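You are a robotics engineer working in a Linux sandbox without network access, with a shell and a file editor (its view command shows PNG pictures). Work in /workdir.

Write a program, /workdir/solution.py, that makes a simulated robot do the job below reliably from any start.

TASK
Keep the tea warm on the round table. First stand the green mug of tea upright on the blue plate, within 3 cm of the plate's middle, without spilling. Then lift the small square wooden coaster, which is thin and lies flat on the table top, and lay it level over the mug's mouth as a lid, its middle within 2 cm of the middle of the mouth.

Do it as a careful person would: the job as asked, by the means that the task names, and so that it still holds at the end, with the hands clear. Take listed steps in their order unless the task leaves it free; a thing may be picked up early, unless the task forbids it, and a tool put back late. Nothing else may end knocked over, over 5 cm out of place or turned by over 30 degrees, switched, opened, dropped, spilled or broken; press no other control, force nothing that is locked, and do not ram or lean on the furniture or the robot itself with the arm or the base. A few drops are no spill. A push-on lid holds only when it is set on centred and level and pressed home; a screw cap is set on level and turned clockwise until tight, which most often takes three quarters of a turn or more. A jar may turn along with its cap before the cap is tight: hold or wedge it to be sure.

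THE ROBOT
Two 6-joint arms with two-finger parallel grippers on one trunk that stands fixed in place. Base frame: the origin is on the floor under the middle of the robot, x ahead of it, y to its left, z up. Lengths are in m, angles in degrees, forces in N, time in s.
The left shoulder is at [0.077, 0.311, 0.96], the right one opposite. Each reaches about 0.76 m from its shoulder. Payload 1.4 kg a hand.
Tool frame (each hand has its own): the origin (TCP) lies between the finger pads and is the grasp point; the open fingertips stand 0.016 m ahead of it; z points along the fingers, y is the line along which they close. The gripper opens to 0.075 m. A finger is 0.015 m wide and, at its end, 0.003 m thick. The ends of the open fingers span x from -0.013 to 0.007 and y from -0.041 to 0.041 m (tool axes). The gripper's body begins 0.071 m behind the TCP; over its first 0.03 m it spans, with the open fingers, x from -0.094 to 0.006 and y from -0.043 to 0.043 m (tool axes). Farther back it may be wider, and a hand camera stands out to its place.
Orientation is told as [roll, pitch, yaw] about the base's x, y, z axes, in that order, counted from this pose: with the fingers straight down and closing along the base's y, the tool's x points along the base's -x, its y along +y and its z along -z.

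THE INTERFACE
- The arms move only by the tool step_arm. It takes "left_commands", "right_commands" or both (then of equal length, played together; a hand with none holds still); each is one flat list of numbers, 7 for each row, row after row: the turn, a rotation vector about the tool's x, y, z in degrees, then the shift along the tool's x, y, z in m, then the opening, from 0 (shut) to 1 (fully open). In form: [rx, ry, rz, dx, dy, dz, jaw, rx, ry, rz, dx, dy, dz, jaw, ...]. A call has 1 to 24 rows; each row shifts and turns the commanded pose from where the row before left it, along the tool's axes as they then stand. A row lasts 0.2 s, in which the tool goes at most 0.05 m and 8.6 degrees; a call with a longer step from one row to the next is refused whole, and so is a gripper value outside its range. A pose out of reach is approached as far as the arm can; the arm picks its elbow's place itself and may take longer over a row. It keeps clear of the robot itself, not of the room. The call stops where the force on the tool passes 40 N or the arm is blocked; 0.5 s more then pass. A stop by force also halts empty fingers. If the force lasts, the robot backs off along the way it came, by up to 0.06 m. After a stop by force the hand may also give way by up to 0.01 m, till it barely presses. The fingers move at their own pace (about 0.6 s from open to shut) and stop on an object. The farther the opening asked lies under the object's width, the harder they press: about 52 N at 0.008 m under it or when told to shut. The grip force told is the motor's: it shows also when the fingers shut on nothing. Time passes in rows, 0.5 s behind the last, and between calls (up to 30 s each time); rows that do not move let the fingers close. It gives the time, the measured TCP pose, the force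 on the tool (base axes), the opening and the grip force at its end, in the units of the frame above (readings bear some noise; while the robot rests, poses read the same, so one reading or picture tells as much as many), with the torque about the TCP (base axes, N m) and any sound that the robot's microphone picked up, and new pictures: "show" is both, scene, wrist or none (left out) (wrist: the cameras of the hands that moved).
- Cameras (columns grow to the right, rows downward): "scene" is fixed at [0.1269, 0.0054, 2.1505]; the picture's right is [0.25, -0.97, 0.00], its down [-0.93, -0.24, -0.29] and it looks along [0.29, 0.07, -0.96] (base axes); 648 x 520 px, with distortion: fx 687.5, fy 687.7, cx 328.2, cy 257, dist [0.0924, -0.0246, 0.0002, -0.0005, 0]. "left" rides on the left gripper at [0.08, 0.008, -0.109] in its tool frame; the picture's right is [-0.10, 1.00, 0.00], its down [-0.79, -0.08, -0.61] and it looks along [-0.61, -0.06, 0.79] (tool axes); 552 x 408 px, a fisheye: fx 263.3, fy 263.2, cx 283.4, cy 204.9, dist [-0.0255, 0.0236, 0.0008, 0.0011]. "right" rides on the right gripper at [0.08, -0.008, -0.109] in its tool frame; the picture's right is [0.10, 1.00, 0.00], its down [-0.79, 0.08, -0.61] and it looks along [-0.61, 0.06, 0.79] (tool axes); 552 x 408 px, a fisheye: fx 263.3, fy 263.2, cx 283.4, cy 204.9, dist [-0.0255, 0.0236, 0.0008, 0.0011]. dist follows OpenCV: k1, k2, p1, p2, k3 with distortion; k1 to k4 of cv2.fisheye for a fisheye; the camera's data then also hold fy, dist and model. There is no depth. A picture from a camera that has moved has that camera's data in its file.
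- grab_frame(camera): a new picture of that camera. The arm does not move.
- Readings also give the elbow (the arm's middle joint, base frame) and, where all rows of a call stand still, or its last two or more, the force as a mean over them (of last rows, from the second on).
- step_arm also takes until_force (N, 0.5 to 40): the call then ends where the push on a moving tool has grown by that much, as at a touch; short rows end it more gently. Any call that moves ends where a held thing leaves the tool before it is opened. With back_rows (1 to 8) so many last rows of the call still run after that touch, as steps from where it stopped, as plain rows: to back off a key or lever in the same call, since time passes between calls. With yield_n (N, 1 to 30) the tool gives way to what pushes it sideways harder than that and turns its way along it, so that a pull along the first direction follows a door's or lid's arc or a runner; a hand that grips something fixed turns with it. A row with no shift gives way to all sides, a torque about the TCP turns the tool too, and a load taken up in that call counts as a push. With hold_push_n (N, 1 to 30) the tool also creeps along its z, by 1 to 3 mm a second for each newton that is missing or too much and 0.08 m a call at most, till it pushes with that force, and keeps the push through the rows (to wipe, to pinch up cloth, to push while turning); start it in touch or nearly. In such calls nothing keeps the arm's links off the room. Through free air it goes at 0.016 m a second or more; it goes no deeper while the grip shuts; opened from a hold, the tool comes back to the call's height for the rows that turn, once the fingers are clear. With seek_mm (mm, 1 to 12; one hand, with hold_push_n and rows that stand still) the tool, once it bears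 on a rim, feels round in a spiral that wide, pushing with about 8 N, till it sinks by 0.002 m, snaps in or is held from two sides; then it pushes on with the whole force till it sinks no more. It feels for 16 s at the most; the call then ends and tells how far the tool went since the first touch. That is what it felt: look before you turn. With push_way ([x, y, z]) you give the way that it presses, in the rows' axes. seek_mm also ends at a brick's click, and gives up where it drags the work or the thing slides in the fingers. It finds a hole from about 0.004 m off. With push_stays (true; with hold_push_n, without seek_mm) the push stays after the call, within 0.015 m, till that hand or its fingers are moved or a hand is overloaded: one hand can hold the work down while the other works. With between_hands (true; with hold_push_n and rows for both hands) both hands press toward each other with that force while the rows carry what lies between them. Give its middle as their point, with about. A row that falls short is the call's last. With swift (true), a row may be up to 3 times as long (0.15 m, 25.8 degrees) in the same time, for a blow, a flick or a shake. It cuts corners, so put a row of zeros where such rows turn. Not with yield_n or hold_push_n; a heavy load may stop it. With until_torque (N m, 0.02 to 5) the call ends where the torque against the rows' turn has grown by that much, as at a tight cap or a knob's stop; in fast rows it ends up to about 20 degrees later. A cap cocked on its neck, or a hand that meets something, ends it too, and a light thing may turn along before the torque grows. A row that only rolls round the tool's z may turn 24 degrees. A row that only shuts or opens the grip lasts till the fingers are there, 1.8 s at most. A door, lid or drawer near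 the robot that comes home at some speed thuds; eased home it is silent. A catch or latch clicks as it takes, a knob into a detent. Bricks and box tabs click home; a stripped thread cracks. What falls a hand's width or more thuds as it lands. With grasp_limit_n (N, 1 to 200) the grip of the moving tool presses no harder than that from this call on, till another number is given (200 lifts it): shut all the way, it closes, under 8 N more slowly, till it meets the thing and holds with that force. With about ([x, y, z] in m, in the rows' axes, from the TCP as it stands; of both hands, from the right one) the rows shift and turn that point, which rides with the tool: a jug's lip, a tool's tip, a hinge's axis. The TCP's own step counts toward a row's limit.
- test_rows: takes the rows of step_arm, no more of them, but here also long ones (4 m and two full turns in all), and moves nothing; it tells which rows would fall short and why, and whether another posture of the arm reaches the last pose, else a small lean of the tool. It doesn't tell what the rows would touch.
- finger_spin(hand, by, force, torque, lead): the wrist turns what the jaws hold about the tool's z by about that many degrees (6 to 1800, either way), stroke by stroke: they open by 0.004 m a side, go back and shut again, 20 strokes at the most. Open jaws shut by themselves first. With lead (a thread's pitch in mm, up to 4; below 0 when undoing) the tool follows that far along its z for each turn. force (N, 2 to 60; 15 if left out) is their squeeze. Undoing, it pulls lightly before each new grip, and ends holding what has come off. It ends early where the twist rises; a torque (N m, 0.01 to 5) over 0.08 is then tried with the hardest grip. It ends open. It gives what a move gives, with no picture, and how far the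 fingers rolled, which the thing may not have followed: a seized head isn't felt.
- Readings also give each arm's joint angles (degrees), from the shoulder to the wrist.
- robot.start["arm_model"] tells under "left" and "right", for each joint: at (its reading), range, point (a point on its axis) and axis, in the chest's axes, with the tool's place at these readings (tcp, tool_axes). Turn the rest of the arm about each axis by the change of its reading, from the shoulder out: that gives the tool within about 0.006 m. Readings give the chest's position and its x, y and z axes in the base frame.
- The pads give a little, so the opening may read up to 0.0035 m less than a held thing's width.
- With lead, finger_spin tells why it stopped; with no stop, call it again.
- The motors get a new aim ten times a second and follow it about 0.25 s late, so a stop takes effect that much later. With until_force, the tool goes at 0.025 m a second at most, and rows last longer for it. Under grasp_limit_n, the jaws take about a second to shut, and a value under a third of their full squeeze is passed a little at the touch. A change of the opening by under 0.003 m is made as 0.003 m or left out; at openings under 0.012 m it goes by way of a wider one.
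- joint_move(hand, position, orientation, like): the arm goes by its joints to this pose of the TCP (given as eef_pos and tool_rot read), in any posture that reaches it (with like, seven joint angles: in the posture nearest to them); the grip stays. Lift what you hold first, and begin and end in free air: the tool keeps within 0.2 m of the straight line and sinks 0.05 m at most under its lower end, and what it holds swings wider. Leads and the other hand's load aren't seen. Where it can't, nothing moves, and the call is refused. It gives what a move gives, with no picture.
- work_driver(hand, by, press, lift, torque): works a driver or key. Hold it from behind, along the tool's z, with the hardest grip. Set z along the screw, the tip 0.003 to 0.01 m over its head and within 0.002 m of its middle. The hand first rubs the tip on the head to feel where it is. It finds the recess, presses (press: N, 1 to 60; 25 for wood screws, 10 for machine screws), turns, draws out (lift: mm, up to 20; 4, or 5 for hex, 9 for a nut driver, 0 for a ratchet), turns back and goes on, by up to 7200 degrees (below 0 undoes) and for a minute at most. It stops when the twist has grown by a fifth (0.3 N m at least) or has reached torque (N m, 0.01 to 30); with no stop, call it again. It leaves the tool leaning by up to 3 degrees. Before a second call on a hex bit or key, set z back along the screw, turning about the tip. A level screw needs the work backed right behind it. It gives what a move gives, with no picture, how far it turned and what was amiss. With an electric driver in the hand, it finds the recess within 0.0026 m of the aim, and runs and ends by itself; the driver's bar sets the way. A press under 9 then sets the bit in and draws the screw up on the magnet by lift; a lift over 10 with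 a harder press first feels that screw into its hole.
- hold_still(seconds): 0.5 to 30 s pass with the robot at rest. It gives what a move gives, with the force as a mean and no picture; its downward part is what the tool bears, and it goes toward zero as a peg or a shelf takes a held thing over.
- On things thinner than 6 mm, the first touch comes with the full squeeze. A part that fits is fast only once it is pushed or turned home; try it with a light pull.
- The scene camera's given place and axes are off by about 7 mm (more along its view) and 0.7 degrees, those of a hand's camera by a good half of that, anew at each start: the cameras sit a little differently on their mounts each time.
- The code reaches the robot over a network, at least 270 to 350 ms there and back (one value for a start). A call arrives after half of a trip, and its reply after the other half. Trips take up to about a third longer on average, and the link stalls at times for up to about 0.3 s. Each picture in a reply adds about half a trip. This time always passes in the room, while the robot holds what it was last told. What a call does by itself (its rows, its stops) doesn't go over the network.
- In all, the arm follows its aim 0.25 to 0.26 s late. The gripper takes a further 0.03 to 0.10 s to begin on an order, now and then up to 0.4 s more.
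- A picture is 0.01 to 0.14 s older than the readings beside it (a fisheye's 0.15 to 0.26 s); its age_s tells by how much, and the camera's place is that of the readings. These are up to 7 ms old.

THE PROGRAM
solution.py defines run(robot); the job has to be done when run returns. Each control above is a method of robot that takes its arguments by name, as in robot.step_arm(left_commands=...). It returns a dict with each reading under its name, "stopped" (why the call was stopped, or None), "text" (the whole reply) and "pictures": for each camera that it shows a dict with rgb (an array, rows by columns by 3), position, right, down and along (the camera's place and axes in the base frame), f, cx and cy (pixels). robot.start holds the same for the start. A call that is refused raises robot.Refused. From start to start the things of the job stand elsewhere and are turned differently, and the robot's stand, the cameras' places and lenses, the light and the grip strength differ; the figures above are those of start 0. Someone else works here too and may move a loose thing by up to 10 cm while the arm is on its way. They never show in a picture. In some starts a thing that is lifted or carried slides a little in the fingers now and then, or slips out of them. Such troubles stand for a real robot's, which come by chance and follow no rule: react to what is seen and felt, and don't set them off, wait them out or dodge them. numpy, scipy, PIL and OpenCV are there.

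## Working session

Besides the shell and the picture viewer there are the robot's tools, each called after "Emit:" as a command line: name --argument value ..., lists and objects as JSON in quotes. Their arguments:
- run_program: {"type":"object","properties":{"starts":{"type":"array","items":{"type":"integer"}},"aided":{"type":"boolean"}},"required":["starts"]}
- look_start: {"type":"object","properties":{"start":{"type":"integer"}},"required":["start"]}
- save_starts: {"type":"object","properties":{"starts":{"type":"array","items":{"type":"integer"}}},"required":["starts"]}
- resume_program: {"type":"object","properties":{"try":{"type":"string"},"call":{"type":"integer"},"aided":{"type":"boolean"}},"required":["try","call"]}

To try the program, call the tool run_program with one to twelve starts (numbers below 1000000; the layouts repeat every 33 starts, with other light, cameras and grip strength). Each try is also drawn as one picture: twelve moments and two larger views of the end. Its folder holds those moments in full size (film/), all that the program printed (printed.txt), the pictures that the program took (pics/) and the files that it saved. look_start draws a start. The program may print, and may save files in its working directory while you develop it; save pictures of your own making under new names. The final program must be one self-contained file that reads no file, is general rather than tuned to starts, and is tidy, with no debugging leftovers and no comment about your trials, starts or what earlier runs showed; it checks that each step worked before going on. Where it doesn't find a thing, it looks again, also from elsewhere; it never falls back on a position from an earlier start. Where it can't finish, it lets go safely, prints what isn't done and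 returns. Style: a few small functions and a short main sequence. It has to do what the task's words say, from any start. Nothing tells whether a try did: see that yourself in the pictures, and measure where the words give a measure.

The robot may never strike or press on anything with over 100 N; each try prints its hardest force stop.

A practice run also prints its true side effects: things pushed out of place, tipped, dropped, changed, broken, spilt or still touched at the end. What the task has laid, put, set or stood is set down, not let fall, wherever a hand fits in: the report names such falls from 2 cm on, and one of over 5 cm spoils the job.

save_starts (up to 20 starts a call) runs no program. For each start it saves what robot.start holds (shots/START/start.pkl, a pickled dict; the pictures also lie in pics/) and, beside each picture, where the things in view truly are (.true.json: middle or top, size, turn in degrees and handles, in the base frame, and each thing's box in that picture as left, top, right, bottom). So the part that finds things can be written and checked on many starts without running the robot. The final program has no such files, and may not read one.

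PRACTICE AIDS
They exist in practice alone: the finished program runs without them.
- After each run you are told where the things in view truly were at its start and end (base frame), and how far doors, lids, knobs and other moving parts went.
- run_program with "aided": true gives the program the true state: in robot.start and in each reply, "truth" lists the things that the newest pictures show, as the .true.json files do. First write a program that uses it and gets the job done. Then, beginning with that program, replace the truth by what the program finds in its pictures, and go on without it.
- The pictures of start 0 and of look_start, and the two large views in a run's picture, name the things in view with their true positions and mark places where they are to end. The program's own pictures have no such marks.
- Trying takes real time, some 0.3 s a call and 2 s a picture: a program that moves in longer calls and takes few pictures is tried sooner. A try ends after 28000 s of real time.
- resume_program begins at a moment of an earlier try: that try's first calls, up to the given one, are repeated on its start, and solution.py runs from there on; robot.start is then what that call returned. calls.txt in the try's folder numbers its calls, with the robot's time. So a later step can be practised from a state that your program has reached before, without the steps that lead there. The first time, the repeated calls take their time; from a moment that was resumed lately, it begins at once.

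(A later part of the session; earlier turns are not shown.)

View /workdir/dev/a.png

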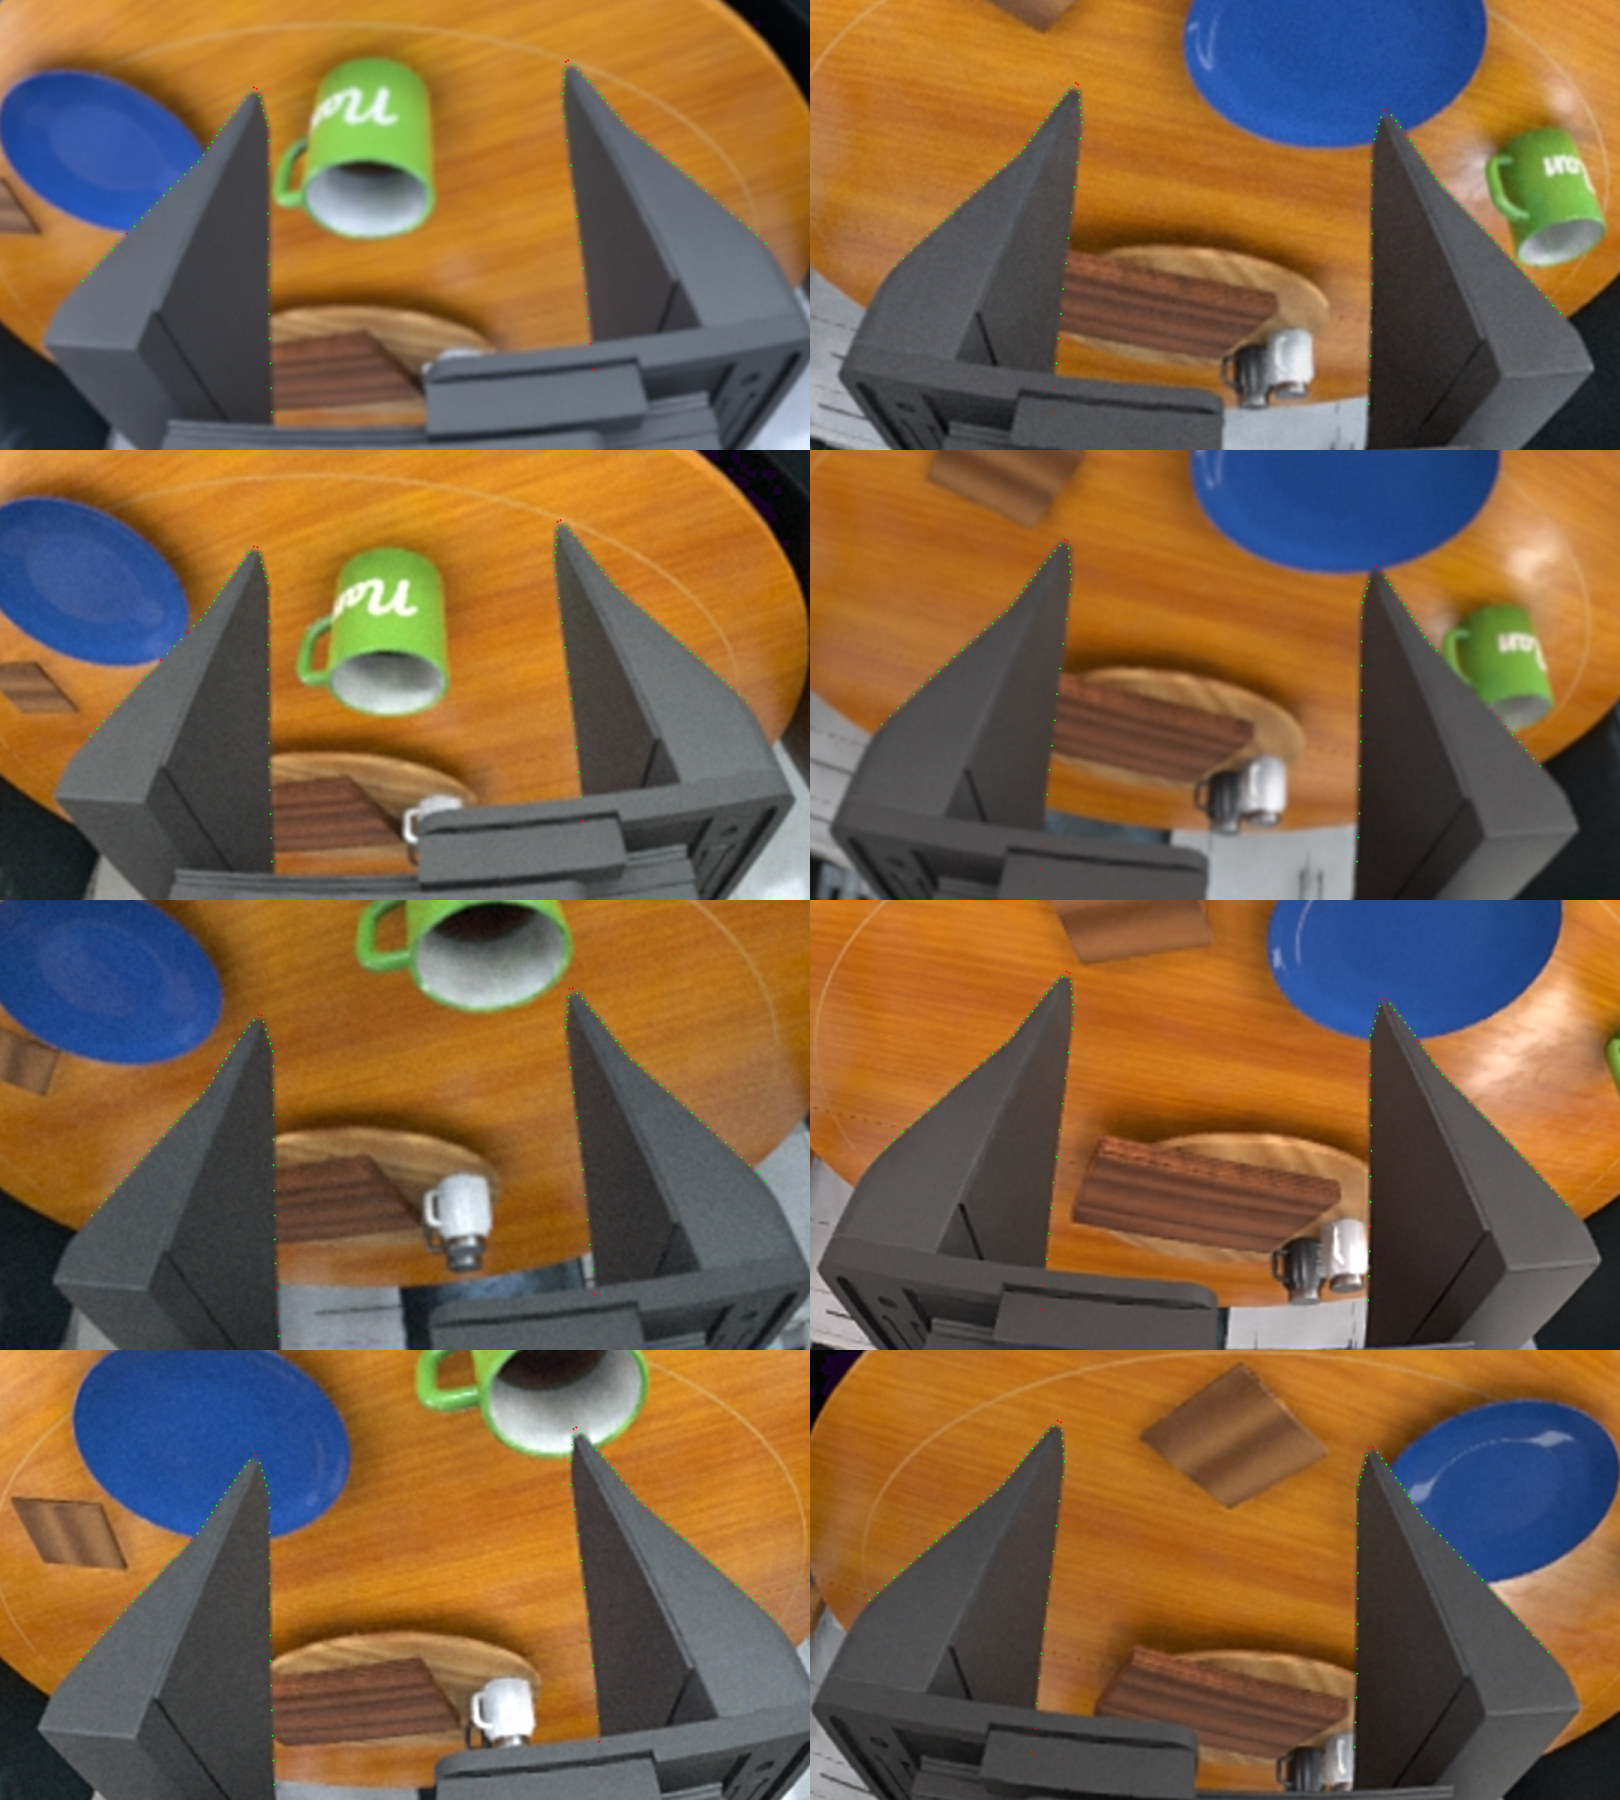

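```bash
cd /workdir; ls; wc -l src/*.py dev/hooks.py; cat src/a_head.py src/b_vision.py
```

```text
__pycache__
build.sh
dev
old
pics
runs
shots
solution.py
src
start0
  100 src/a_head.py
  219 src/b_vision.py
  172 src/c_hand.py
  130 src/d_scene.py
  144 src/e_plan.py
  171 src/f_steps.py
   92 dev/hooks.py
 1028 total
"""Stand the mug of tea on the plate, then lay the coaster on it as a lid.

Both things are wider than the gripper opens. The mug is pinched by its wall, above the tea.
The coaster is slid part way over the table's edge and pinched by its faces.
The arms' readings are only rough, so every approach is steered by fitting the outlines of the
things to the pictures. Units are m, rad and N; a thing's origin is the middle of its underside.
"""
from contextlib import suppress

import cv2
import numpy as np
from scipy.spatial.transform import Rotation

X, Y, Z = np.eye(3)
DEG = np.pi / 180

TABLE_TOP, TABLE_RADIUS, TABLE_SLAB, INLAY_RADIUS = 0.78, 0.589, 0.03, 0.502
TRAY_RADIUS, TRAY_HEIGHT = 0.21, 0.16
PLATE_RADIUS, PLATE_RIM, PLATE_FLOOR = 0.0997, 0.0195, 0.006
MUG_RADIUS, MUG_FOOT, MOUTH_RADIUS, MUG_HEIGHT, MUG_WEIGHT = 0.04, 0.038, 0.036, 0.092, 3.6
HANDLE = np.array([[0.054, 0, 0.072], [0.064, 0, 0.072], [0.07, 0, 0.062], [0.07, 0, 0.048], [0.066, 0, 0.036], [0.056, 0, 0.028]])
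COASTER_HALF, COASTER_THICK = 0.0475, 0.0055
OPEN_FINGER = np.array([[-50, 37.5, -45], [-27, 37.5, -15], [-3, 37.5, 16], [7, 38.5, 16], [7, 42, 2], [7, 46, -14], [7, 53, -30], [7, 58, -42]]) / 1000


class Setback(Exception):
    """A step did not work out; the hands withdraw and the job goes on from a new look."""


# ---------------------------------------------------------------- geometry

class Pose:
    """A position p and a rotation matrix R, or a whole array of them."""

    def __init__(self, p, R=np.eye(3)):
        shape = np.broadcast_shapes(np.shape(p)[:-1], np.shape(R)[:-2])
        self.p, self.R = np.broadcast_to(p, (*shape, 3)), np.broadcast_to(R, (*shape, 3, 3))

    def __getitem__(self, index):
        return Pose(self.p[index], self.R[index])

    def __add__(self, shift):
        return Pose(self.p + shift, self.R)

    def __matmul__(self, inner):
        return Pose(self.place(inner.p), self.R @ inner.R)

    def place(self, points):
        return self.p + np.einsum('...ij,...j->...i', self.R, points)

    def each(self):
        """With a further axis, to be paired with each of a list of points or poses."""
        return Pose(self.p[..., None, :], self.R[..., None, :, :])

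    def inverse(self):
        return Pose(-np.einsum('...ji,...j->...i', self.R, self.p), np.swapaxes(self.R, -1, -2))


def vector(*parts):
    return np.stack(np.broadcast_arrays(*parts), -1)


def turn(axis, angle=1.0):
    rotvec = np.multiply.outer(angle, axis)
    return Rotation.from_rotvec(rotvec.reshape(-1, 3)).as_matrix().reshape(*rotvec.shape, 3)


def rotvec(R):
    return Rotation.from_matrix(np.array(R)).as_rotvec()


def attitude(heading, dip, roll=0.0):
    """Tool axes for fingers that point this way; with no roll the camera hangs under them."""
    return turn(Z, heading) @ turn(Y, dip + np.pi / 2) @ turn(Z, roll)


def level(angle):
    return vector(np.cos(angle), np.sin(angle), 0)


def bearing(offset):
    return np.arctan2(offset[..., 1], offset[..., 0])


def span(offset):
    return np.hypot(offset[..., 0], offset[..., 1])


def circle(radius, count):
    return radius * level(np.arange(count) * 2 * np.pi / count)


def ramp(value, zero, one):
    return np.clip((value - zero) / (one - zero), 0, 1)


def peak(scores):
    return np.unravel_index(np.argmax(scores), np.shape(scores))


# ---------------------------------------------------------------- seeing

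class View:
    """A picture with its lens, its camera's pose, and how well each pixel's colour suits each thing."""

    def __init__(self, picture):
        self.lens = picture
        u, _, v = np.linalg.svd(np.array([picture['right'], picture['down'], picture['along']], float).T)
        self.pose = Pose(np.array(picture['position'], float), u @ v)
        self.rgb = cv2.GaussianBlur(np.float32(picture['rgb']), (0, 0), 0.6)
        self.clear = cv2.erode(np.float32(self.rgb.sum(-1) > 12), np.ones((3, 3)), borderValue=0)
        r, g, b = self.rgb.transpose(2, 0, 1) / (self.rgb.sum(-1) + 30)
        yellow = self.rgb[..., 1] - self.rgb[..., 2]
        yellow = yellow / max(np.percentile(yellow, 93), 20)
        self.colour = {
            'table': ramp(r - b, 0.04, 0.16),
            'plate': ramp(b - np.maximum(r, g), 0.04, 0.14),
            'mug': ramp(g - np.maximum(r, b), -0.02, 0.05) * ramp(g - b, 0.03, 0.09),
            'coaster': ramp(r - g, 0.02, 0.06) * ramp(g - b, 0, 0.04) * ramp(yellow + 3 * (g - b), 1.45, 0.85),
            'fingers': ramp(np.ptp([r, g, b], axis=0), 0.2, 0.08) * ramp(self.rgb.min(-1), 150, 120)}

    def pixels(self, points):
        lens, d = self.lens, self.lens['dist']
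        x, y, z = np.moveaxis((points - self.pose.p) @ self.pose.R, -1, 0)
        if lens['model'] == 'fisheye':
            r = np.hypot(x, y) + 1e-12
            angle = np.arctan2(r, z)
            scale = angle * np.polyval([*d[3::-1], 1], angle ** 2) / r
            x, y = x * scale, y * scale
        else:
            x, y = x / z, y / z
            r2 = np.minimum(x * x + y * y, 1.5)
            scale = np.polyval([d[4], d[1], d[0], 1], r2)
            x, y = (x * scale + 2 * d[2] * x * y + d[3] * (r2 + 2 * x * x),
                    y * scale + 2 * d[3] * x * y + d[2] * (r2 + 2 * y * y))
        return vector(lens['f'] * x + lens['cx'], lens['fy'] * y + lens['cy'])

    def cover(self, corners):
        """The part of the picture that a convex body covers, with a border."""
        between = np.linspace(corners, corners[:, None], 5)
        hull = cv2.convexHull(np.int32(self.pixels(between.reshape(-1, 3))))
        return cv2.polylines(cv2.fillConvexPoly(np.zeros_like(self.clear), hull, 1), [hull], True, 1, 5)


def sample(image, pixels):
    return cv2.remap(image, np.float32(pixels), None, cv2.INTER_LINEAR)


def hoop(radius, height, count):
    """Points round a circle and the steps from one to the next, anticlockwise."""
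    points = circle(radius, count)
    return points + Z * height, np.cross(Z, points) * 2 * np.pi / count


def silhouette(foot, head, eye, cuts=1):
    """Outline of the convex body between two level polygons, as seen from eye."""
    side = np.roll(foot, -1, 0) - foot
    facing = np.einsum('ij,ij->i', np.cross(side, head - foot), eye - foot) > 0
    points, steps = [], []
    for corners, face_seen in ((head, eye[2] > head[0, 2]), (foot, eye[2] < foot[0, 2])):
        step = (np.roll(corners, -1, 0) - corners) / cuts
        sense = np.where(facing != (corners is head), 1, -1)[:, None]
        for k in range(cuts):
            points.append((corners + step * (k + 0.5))[facing != face_seen])
            steps.append((step * sense)[facing != face_seen])
    for i in np.flatnonzero(facing != np.roll(facing, 1)):
        count = int(np.linalg.norm(head[i] - foot[i]) / 0.005) + 1
        step = (head[i] - foot[i]) / count
        points.append(foot[i] + step * (np.arange(count)[:, None] + 0.5))
        steps.append(np.tile(-step if facing[i] else step, (count, 1)))
    return np.vstack(points), np.vstack(steps)


def body(name):
    """The polygons at the foot and at the head of a thing."""
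    if name == 'table':
        return circle(TABLE_RADIUS, 480) - Z * TABLE_SLAB, circle(TABLE_RADIUS, 480) - Z * 0.001
    if name == 'mug':
        return circle(MUG_FOOT, 64) + Z * 0.002, circle(MUG_RADIUS, 64) + Z * (MUG_HEIGHT - 0.001)
    square = COASTER_HALF * np.array([[1, 1, 0], [-1, 1, 0], [-1, -1, 0], [1, -1, 0]])
    return square, square + Z * COASTER_THICK


def outlines(name, eye):
    """The lines of a thing that show from eye, in its own frame: (kind, points, steps)."""
    if name == 'table':
        inlay, steps = hoop(INLAY_RADIUS, 0, 480)
        plain = span(inlay - eye) < 5 * eye[2]
        edge, along = silhouette(*body(name), eye)
        rays = np.linspace(eye, edge, 20)
        free = ((span(rays) > TRAY_RADIUS) | (rays[..., 2] > TRAY_HEIGHT)).all(0)
        return [('edge', edge[free], along[free])] + [('stripe', inlay[plain], steps[plain])] * int(plain.any())
    if name == 'plate':
        return [('edge', *hoop(PLATE_RADIUS, PLATE_RIM, 100))] * int(eye[2] > PLATE_RIM + 0.015)
    if name == 'mug':
        mouth, steps = hoop(MOUTH_RADIUS, MUG_HEIGHT, 48)
        return ([('edge', mouth, -steps)] * int(eye[2] > MUG_HEIGHT + 0.02)
                + [('edge', *silhouette(*body(name), eye))] * int(eye[2] < 0.5))
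    if name == 'coaster':
        return [('edge', *silhouette(*body(name), eye, 20))]
    lines = [np.vstack(np.linspace(side[:-1], side[1:], 6, endpoint=False, axis=1))
             for side in (OPEN_FINGER[::-1], OPEN_FINGER * [1, -1, 1])]
    return [('edge', (line[1:] + line[:-1]) / 2, np.diff(line, axis=0)) for line in lines]


def nearest_edges(view, name, kind, pixels, normals, reach):
    """For each outline point: how far along its normal the picture has that line, and how surely."""
    offsets = np.arange(-reach - 3, reach + 3.1, 0.5)
    track = pixels[:, None] + normals[:, None] * offsets[:, None]
    rgb, own, clear, mug = (sample(image, track) for image in (view.rgb, view.colour[name], view.clear, view.colour['mug']))
    clear *= (mug < 0.5) | (name == 'mug')

    def at(values, k):
        return values[:, 6 + k:len(offsets) - 6 + k]

    if kind == 'stripe':
        pale = rgb[..., 1] + rgb[..., 2]
        score = 1.5 * (at(pale, 0) - np.maximum(at(pale, -6), at(pale, 6))) * at(own, -6) * at(own, 6)
    else:
        score = np.linalg.norm(at(rgb, -2) - at(rgb, 2), axis=-1) * (at(own, -4) - at(own, 4))
    seen = at(clear, -5) * at(clear, 5) > 0.9
    score = np.maximum(score, 0) * seen
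    offsets = offsets[6:-6]
    best = np.argmax(score * np.exp(-0.5 * (offsets / reach) ** 2), axis=1)
    inner = np.clip(best, 1, len(offsets) - 2)
    a, b, c = (score[np.arange(len(best)), inner + k] for k in (-1, 0, 1))
    found = offsets[inner] + 0.25 * np.clip((c - a) / np.maximum(2 * b - a - c, 1e-6), -2, 2)
    return found, ramp(b, 6, 20) * (best == inner), seen[:, len(offsets) // 2]


def match(view, name, pose, reach):
    """Outline points of a thing, their pull on the picture (px per m), misses (px), weights and shares."""
    rows = [np.zeros((0, 9))]
    for kind, points, steps in outlines(name, pose.inverse().place(view.pose.p)):
        points, steps = pose.place(points), steps @ pose.R.T
        pixels = view.pixels(points)
        along = (view.pixels(points + steps * 0.01) - pixels) * 100
        length = np.linalg.norm(along, axis=1) + 1e-9
        normals = along[:, ::-1] * [-1, 1] / length[:, None]
        pull = ((view.pixels(points + 1e-5 * np.eye(3)[:, None]) - pixels) * normals).sum(-1).T / 1e-5
        miss, sure, seen = nearest_edges(view, name, kind, pixels, normals, reach)
        share = np.minimum(length / 4, 1) * (np.linalg.norm(points - view.pose.p, axis=1) > 0.04)
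        rows.append(np.column_stack([points, pull, miss, sure * share, seen * share]))
    rows = np.vstack(rows)
    return rows[:, :3], rows[:, 3:6], rows[:, 6], rows[:, 7], rows[:, 8]


def nudged(pose, change, pivot):
    return Pose(pivot + change[:3], turn(change[3:])) @ (pose + -pivot)


def doubt(across=0.0, up=0.0, tilt=0.0, twist=0.0):
    """How far a pose may be off, in m and degrees."""
    return np.array([across, across, up, tilt * DEG, tilt * DEG, twist * DEG])


def fit(view, poses, doubts, reaches, pivot=None):
    """Move things and camera (which turns about pivot) until the outlines lie on the picture's edges.

    doubts names the things to be used, and 'camera' if it may move; reaches are in pixels, one a round.
    Returns the new poses and, for each thing, how many outline points agree and what share that is.
    """
    names = [name for name in doubts if name != 'camera']
    poses, given = {name: poses[name] for name in names}, view.pose
    spread = np.concatenate([doubts.get(name, doubt()) for name in ['camera'] + names])
    pivot = view.pose.p if pivot is None else pivot
    moved = np.zeros(len(spread))
    for reach in reaches:
        matches = [match(view, name, poses[name], reach) for name in names]
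        blocks = []
        for i, (name, (points, pull, *_)) in enumerate(zip(names, matches), 1):
            block = np.zeros((len(points), len(spread)))
            block[:, :6] = -np.hstack([pull, np.cross(points - pivot, pull)])
            block[:, 6 * i:6 * i + 6] = np.hstack([pull, np.cross(points - poses[name].p, pull)])
            blocks.append(block * spread)
        slope = np.vstack(blocks)
        miss, weight = (np.concatenate([m[k] for m in matches]) for k in (2, 3))
        step, blur = np.zeros(len(spread)), max(reach / 4, 1)
        for scale in np.geomspace(reach, blur, 6):
            trust = weight / (1 + ((miss - slope @ step) / scale) ** 2) ** 2 / (2 * blur) ** 2
            step = np.linalg.solve((slope.T * trust) @ slope + np.eye(len(spread)), slope.T @ (trust * miss) - moved)
        moved += step
        change = (step * spread).reshape(-1, 6)
        view.pose, pivot = nudged(view.pose, change[0], pivot), pivot + change[0, :3]
        poses = {name: nudged(poses[name], c, poses[name].p) for name, c in zip(names, change[1:])}
    poses['camera'], view.pose = view.pose, given
    agree = [m[3][abs(m[2] - block @ step) < 1.5].sum() for m, block in zip(matches, blocks)]
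    return poses, {name: (a, a / max(m[4].sum(), 1)) for name, a, m in zip(names, agree, matches)}


def search(view, name, height, allowed):
    """The pose, standing at this height, where the picture looks most like the thing."""
    cell = 0.0025
    places = vector(*np.mgrid[0.15:1.4:cell, -0.75:0.75:cell], height)
    size, lift, band = {'table': (TABLE_RADIUS, 0, 0.02),
                        'plate': (PLATE_RADIUS, PLATE_RIM, 0.015),
                        'mug': (MOUTH_RADIUS, MUG_HEIGHT, -0.006),
                        'coaster': (COASTER_HALF, COASTER_THICK, 0.012)}[name]
    image = sample(view.colour[name] - 0.5, view.pixels(places + Z * lift))
    half = int((size + 0.04) / cell)
    grid = vector(*np.mgrid[-half:half + 1, -half:half + 1], 0) * cell
    spins, scores = turn(Z, np.arange(0, 90, 6 if name == 'coaster' else 90) * DEG), []
    for spin in spins:
        outside = ((abs(grid @ spin).max(-1) if name == 'coaster' else span(grid)) - size) / band
        inner, outer = (outside > -1) & (outside <= 0), (outside > 0) & (outside < 1)
        scores.append(cv2.filter2D(image, -1, inner / inner.sum() - outer / outer.sum(), borderType=cv2.BORDER_CONSTANT))
    spin, *place = peak(np.where(allowed(places), scores, -1))
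    return Pose(places[tuple(place)], spins[spin])


def with_handle(view, mug):
    """The mug's pose with its x axis toward the handle; what lies in front of the wall tells nothing."""
    poses = Pose(mug.p, turn(Z, np.arange(0, 360, 3) * DEG))
    pixels = view.pixels(poses.each().place(HANDLE))
    unseen = sample(view.cover(mug.place(np.vstack(body('mug')))), pixels)
    green = ((sample(view.colour['mug'], pixels) - 0.3) * (1 - unseen)).sum(1)
    return poses[np.argmax(np.roll(green, 1) + green + np.roll(green, -1))]
```

```bash
cd /workdir; cat src/c_hand.py src/d_scene.py
```

```text
# ---------------------------------------------------------------- the arms

LINKS = (((0, 0, 0), Z), ((0.02, 0, 0), Y), ((0, 0, 0.264), Y), ((0.245, 0, 0.06), Y), ((0, 0, 0.074), -X), ((0, 0, 0), Z))
WRIST_TO_TCP = np.array([0.044, 0, 0.1663])
LOW, HIGH = np.array([[-140, -88, -88, 2, -88, -118], [140, 118, 85, 178, 88, 118]]) * DEG
STIFFNESS, FRICTION = np.array([80, 80, 80, 10, 10, 10]), np.array([0.15, 0.6, 0.65, 0.4, 0.25, 0.2]) * DEG
SAG = np.array([0, 0, 0, 5, 0, 0]) * DEG
FULL_OPENING, GRIP_OPENING = 0.075, 0.04
FINGER_END, FINGER_WIDTH = np.array([0.007, 0, 0.017]), 0.017


def finger(sign, opening):
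    """Corners of a finger in tool axes: four at its tip, then four at its root."""
    return np.array([[x, sign * (opening / 2 + y), z]
                     for z, back, thick in ((0.017, -0.01, 0.003), (-0.062, -0.078, 0.028))
                     for x in (0.007, back) for y in (0, thick)])


def hull(opening):
    """Balls that stand for the hand: middles in tool axes, radii, and the gap that each should keep."""
    fingers = np.array([finger(sign, opening) for sign in (1, -1)])
    rows = [[*corner, 0, 0.007 + 0.013 * part]
            for part in (0, 0.25, 0.6, 1) for corner in (fingers[:, 1:4:2] * (1 - part) + fingers[:, 5::2] * part).reshape(-1, 3)]
    rows += [[x, y, -0.086, 0.015, 0.02] for x in (-0.08, -0.008) for y in (-0.03, 0.03)]
    rows += [[-0.044, 0, z, 0.04, 0.02] for z in (-0.12, -0.17)] + [[0.08, 0, -0.115, 0.025, 0.02]]
    rows = np.array(rows)
    return rows[:, :3], rows[:, 3], rows[:, 4]


class Hand:
    """One arm. Its goals are true poses; error is how these differ from what the motors read."""

    def __init__(self, robot, side):
        self.robot, self.side, self.reply = robot, side, robot.start
        self.outward = 1 if side == 'left' else -1
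        self.base = np.array(robot.start['chest position']) + [0.06, 0.3 * self.outward, 0]
        self.mount = self.reading.inverse() @ View(robot.start['pictures'][side]).pose
        self.error = Pose(np.zeros(3))
        self.aim, self.trim = self.joints(self.reading)[0], np.zeros(6)
        self.goal, self.opening, self.load = self.reading, FULL_OPENING, 0.0
        self.held = self.grip = self.taken_at = self.way_out = None

    @property
    def reading(self):
        turned = Rotation.from_euler('xyz', self.reply[self.side + '_tool_rot'], degrees=True).as_matrix()
        return Pose(np.array(self.reply[self.side + '_eef_pos']), turned @ np.diag([-1, 1, -1]))

    @property
    def pose(self):
        reading = self.reading
        return Pose(reading.p + self.error.p, self.error.R @ reading.R)

    @property
    def gap(self):
        return self.reply[self.side + '_opening']

    def forward(self, q):
        pose = Pose(self.base)
        for (offset, axis), angle in zip(LINKS, np.moveaxis(q, -1, 0)):
            pose = pose @ Pose(offset, turn(axis, angle))
        return pose @ Pose(WRIST_TO_TCP)

    def joints(self, pose):
        """The joint angles for a pose as it is read, and how much farther the arm could stretch."""
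        wrist = pose.place(-WRIST_TO_TCP) - self.base
        azimuth = bearing(wrist)
        axes = turn(Z, -azimuth) @ pose.R
        dip, yaw = np.arctan2(-axes[..., 2, 2], axes[..., 0, 2]), np.arcsin(np.clip(axes[..., 1, 2], -1, 1))
        roll = np.arctan2(axes[..., 1, 0], axes[..., 1, 1])
        out, up = span(wrist) - 0.02 - 0.074 * np.cos(dip), wrist[..., 2] + 0.074 * np.sin(dip)
        upper, fore, kink = 0.264, np.hypot(0.245, 0.06), np.arctan2(0.06, 0.245)
        chord, slope = np.hypot(out, up), np.arctan2(up, out)
        first, second = (np.arccos(np.clip((a * a + chord ** 2 - b * b) / (2 * a * chord), -1, 1))
                         for a, b in ((upper, fore), (fore, upper)))
        shoulder, forearm = np.pi / 2 - slope - first, second - slope + kink
        return vector(azimuth, shoulder, forearm - shoulder, np.pi / 2 + dip - forearm, yaw, roll), upper + fore - chord

    def ease(self, poses):
        """How far these poses are from the arm's limits: 1 is ample, 0 is at a limit."""
        poses = poses + -self.error.p * [1, 1, 0]
        (q, slack), wrist = self.joints(poses), poses.place(-WRIST_TO_TCP)
        off_trunk = np.maximum(wrist[..., 0] - 0.24, abs(wrist[..., 1]) - 0.32)
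        off_limits = np.minimum(q - SAG - LOW, HIGH - q).min(-1)
        return np.minimum(off_limits / (10 * DEG), np.minimum(slack, off_trunk) / 0.025)

    def wanted(self, goal):
        return self.joints(Pose(goal.p - self.error.p, self.error.R.T @ goal.R))[0]

    def bracing(self, q):
        """What the soft joints have to be aimed beyond q to bear the load, or to press if it is below 0."""
        point = self.grip.p if self.held else FINGER_END
        heights = self.forward(q + 1e-4 * np.vstack([np.zeros(6), np.eye(6)])).place(point)[:, 2]
        return self.load * (heights[1:] - heights[0]) / 1e-4 / STIFFNESS

    def play(self, aims=(), pace=0.03, rest=0, show='none'):
        """Go through these joint angles, at most pace far in a row, then stand still for some rows."""
        rows = []
        for aim in np.clip(np.reshape(aims, (-1, 6)), LOW + 2 * DEG, HIGH - 2 * DEG):
            count = 1
            while True:
                path = self.forward(np.linspace(self.aim, aim, count + 1))
                steps = path[:-1].inverse() @ path[1:]
                turns = rotvec(steps.R) / DEG
                excess = max(np.linalg.norm(steps.p, axis=1).max() / pace, np.linalg.norm(turns, axis=1).max() / (200 * pace))
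                if excess <= 1:
                    break
                count = int(count * excess) + 1
            rows += np.hstack([turns, steps.p]).tolist()
            self.aim = aim
        rows = [row + [self.opening / FULL_OPENING] for row in rows + [[0.0] * 6] * rest]
        for first in range(0, len(rows), 24):
            self.reply = self.robot.step_arm(**{self.side + '_commands': sum(rows[first:first + 24], [])}, show=show)
            halt = self.reply['stopped'] or 'out of reach' in self.reply['text'] and 'a pose is out of reach'
            if halt:
                self.aim_anew()
            if self.held and self.gap < 0.001:
                lost, self.held, self.load = self.held, None, 0.0
                raise Setback(f'the {lost} has left the fingers')
            if halt:
                raise Setback(halt)

    def aim_anew(self):
        """After a halt the commanded pose is not known: set it to the pose that is read."""
        self.aim, self.goal, self.trim = self.joints(self.reading)[0], self.pose, np.zeros(6)
        position, orientation, like = (self.reply[self.side + key] for key in ('_eef_pos', '_tool_rot', '_joint angles'))
        with suppress(self.robot.Refused):
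            self.reply = self.robot.joint_move(hand=self.side, position=position, orientation=orientation, like=like)

    def drive(self, goals, pace):
        """Go through poses, aiming the soft joints beyond them by what friction and load will take."""
        wanted = self.wanted(goals)
        sense = np.clip(np.diff(wanted, axis=0, prepend=self.joints(self.reading)[0][None]) / (0.3 * DEG), -1, 1)
        self.goal = goals[-1]
        self.play(wanted + sense * FRICTION + self.trim + [self.bracing(q) for q in wanted], pace)
        return wanted[-1] - self.joints(self.reading)[0]

    def move(self, goal, pace=0.03, free=True):
        """Go straight to a pose. In free air, what the joints fall short by is made up in the next move."""
        step = self.goal.inverse() @ goal
        parts = np.linspace(0, 1, int(np.linalg.norm(step.p) / 0.03) + 2)[1:]
        short = self.drive(self.goal @ Pose(np.outer(parts, step.p), turn(rotvec(step.R), parts)), pace)
        self.trim = np.clip(self.trim + 0.6 * short * free, -3 * DEG, 3 * DEG)

    def bear(self, load):
        """Take up or give off a load where the hand is."""
        self.load = load
        self.move(self.goal, 0.01, free=False)

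    def relax(self):
        """Take the strain out of the joints, so that the hand doesn't spring away when it comes free."""
        self.load, self.trim, self.goal = 0.0, np.zeros(6), self.pose
        self.play([self.joints(self.reading)[0]], 0.01)

    def open(self, opening):
        self.opening = opening
        self.play(rest=4)

    def view(self):
        """A picture from the hand at rest, placed where the hand is thought to be, the gripper left out."""
        self.play(rest=2, show='wrist')
        view = View(self.reply['pictures'][self.side])
        view.pose = self.pose @ self.mount
        housing = np.array([[x, y, z] for x in (-0.094, 0.008) for y in (-0.046, 0.046) for z in (-0.13, -0.062)])
        for corners in (housing, finger(1, self.gap), finger(-1, self.gap)):
            view.clear *= 1 - view.cover(self.pose.place(corners))
        return view

    def seen_at(self, camera):
        true, reading = camera @ self.mount.inverse(), self.reading
        self.error = Pose(true.p - reading.p, true.R @ reading.R.T)


# ---------------------------------------------------------------- the things on the table

NEAR, FAR = (14, 9, 6, 4, 3, 3), (40, 28, 18, 12, 8, 5, 3, 3)


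def shows(support):
    points, share = support
    return points > 8 and share > 0.4


class Scene:
    """Where the things stand. The fixed camera sets the frame; the hands are placed in it by their cameras."""

    def __init__(self, robot):
        self.robot, self.hands = robot, [Hand(robot, side) for side in ('left', 'right')]
        self.things, self.camera, self.lidded = {}, None, False

    def __getitem__(self, name):
        return self.things[name]

    @property
    def carrier(self):
        return next((hand for hand in self.hands if hand.held), None)

    def inset(self, points):
        """How far inside the table's edge."""
        return TABLE_RADIUS - span(points - self['table'].p)

    def view(self):
        view = View(self.robot.grab_frame(camera='scene')['pictures']['scene'])
        view.pose = self.camera or view.pose
        return view

    def find_table(self, view):
        guess = search(view, 'table', TABLE_TOP, lambda places: places[..., 0] > TABLE_RADIUS + 0.15)
        poses, support = fit(view, {'table': guess}, {'camera': doubt(up=0.01), 'table': doubt(0.02)}, (12, 8, 5, 3))
        if not shows(support['table']):
            raise Setback("the table isn't found")
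        self.things['table'] = poses['table']
        self.camera = view.pose = poses['camera']

    def find(self, view, name):
        """Look for a thing all over the table; True if it is found."""
        def allowed(places):
            return (self.inset(places) > 0) & (self.inset(places) < TABLE_RADIUS - TRAY_RADIUS)

        guess = search(view, name, TABLE_TOP, allowed)
        if name == 'mug' and span(guess.p - self['plate'].p) < PLATE_RADIUS:
            guess += Z * PLATE_FLOOR
        poses, support = fit(view, {name: guess}, {name: doubt(0.01, twist=5 * (name == 'coaster'))}, (6, 4, 3, 3))
        if shows(support[name]):
            self.things[name] = with_handle(view, poses[name]) if name == 'mug' else poses[name]
        return shows(support[name])

    def follow(self, view, name):
        """Fit a thing near where it was, at the same height; True if it is still there."""
        poses, support = fit(view, self.things, {name: doubt(0.01, twist=8 * (name == 'coaster'))}, NEAR)
        if shows(support[name]):
            self.things[name] = poses[name]
        return shows(support[name])

    def survey(self):
        """Find all that is not in a hand: with the fixed camera, or else with the hands' cameras."""
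        view, carrier = self.view(), self.carrier
        if 'table' not in self.things:
            self.find_table(view)
        self.lidded = self.lidded and self.follow(view, 'coaster')
        for name in ('plate',) if self.lidded else ('plate', 'mug', 'coaster'):
            if carrier and name == carrier.held or self.find(view, name):
                continue
            if not carrier and not any(self.find(self.look(hand, 'table'), name) for hand in self.hands):
                raise Setback(f"the {name} isn't found")

    def look(self, hand, anchor, loose=None):
        """Find where the hand truly is, counted from the anchor thing; the loose thing is placed anew."""
        view = hand.view()
        if hand.held == 'coaster':
            view.clear *= 1 - view.cover((hand.pose @ hand.grip).place(np.vstack(body('coaster'))))
        doubts = {name: doubt(0.003, twist=2 * (name == 'coaster')) for name in self.things if name != hand.held}
        doubts[anchor] = doubt()
        if loose:
            doubts[loose] = doubt(0.015, twist=8)
        fits = [fit(view, self.things, {**doubts, 'camera': doubt(0.005, 0.005, 1, 1) * wide}, reaches, hand.pose.p)
                for wide, reaches in ((1, NEAR), (3, FAR))]
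        poses, support = max(fits, key=lambda result: sum(np.sqrt(points) for points, _ in result[1].values()))
        target = loose or anchor
        around = sum(points for name, (points, _) in support.items() if name != target or name == 'table')
        if around < 15 or not (target == 'table' or shows(support[target])):
            raise Setback(f"the {hand.side} hand doesn't see the {target} where it was")
        hand.seen_at(poses['camera'])
        view.pose = poses['camera']
        if loose:
            self.things[loose] = poses[loose]
        if hand.held:
            self.check_grip(hand, view)
        return view

    def check_grip(self, hand, view):
        """See how the held thing sits in the fingers now. The hand's own camera has the coaster edge-on."""
        name = hand.held
        self.things[name] = hand.pose @ hand.grip
        if name == 'coaster':
            self.follow(self.view(), name)
        else:
            fits = [fit(view, self.things, {name: doubt(0.005, 0.005, 4)}, reaches) for reaches in (NEAR, FAR)]
            poses, support = max(fits, key=lambda result: result[1][name])
            if shows(support[name]):
                self.things[name] = poses[name]
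        hand.grip = hand.pose.inverse() @ self[name]

    def room(self, points, ignore=()):
        """How far these points are from the nearest obstacle, each taken as an upright cylinder."""
        if self.carrier and self.carrier.held == 'mug':
            ignore = ('mug', 'handle')
        posts = [('table', (0, 0, 0), TABLE_RADIUS), ('table', (0, 0, TRAY_HEIGHT), TRAY_RADIUS),
                 ('plate', (0, 0, PLATE_RIM), PLATE_RADIUS), ('mug', (0, 0, MUG_HEIGHT + COASTER_THICK * self.lidded), MUG_RADIUS)]
        tops = [(self[name].place(np.array(top)), radius) for name, top, radius in posts if name in self.things and name not in ignore]
        if 'mug' in self.things and 'handle' not in ignore:
            tops.append((self['mug'].place(vector(0.06, 0, 0.077)), 0.016))
        gaps = [np.maximum(span(points - top) - radius, points[..., 2] - top[2]) for top, radius in tops]
        return np.min([0.55 - abs(points[..., 1]), *gaps], axis=0)

    def comfort(self, hand, poses, opening=GRIP_OPENING, ignore=()):
        """How well these tool poses suit the arm's joints and the room about the hand: 1 is ample, 0 is none."""
        middles, radii, gaps = hull(opening)
        room = self.room(poses.each().place(middles), ignore)
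        ease = hand.ease(poses)
        return np.minimum(ease, ((room - radii) / gaps).min(-1) + 0.05 * ease)
```

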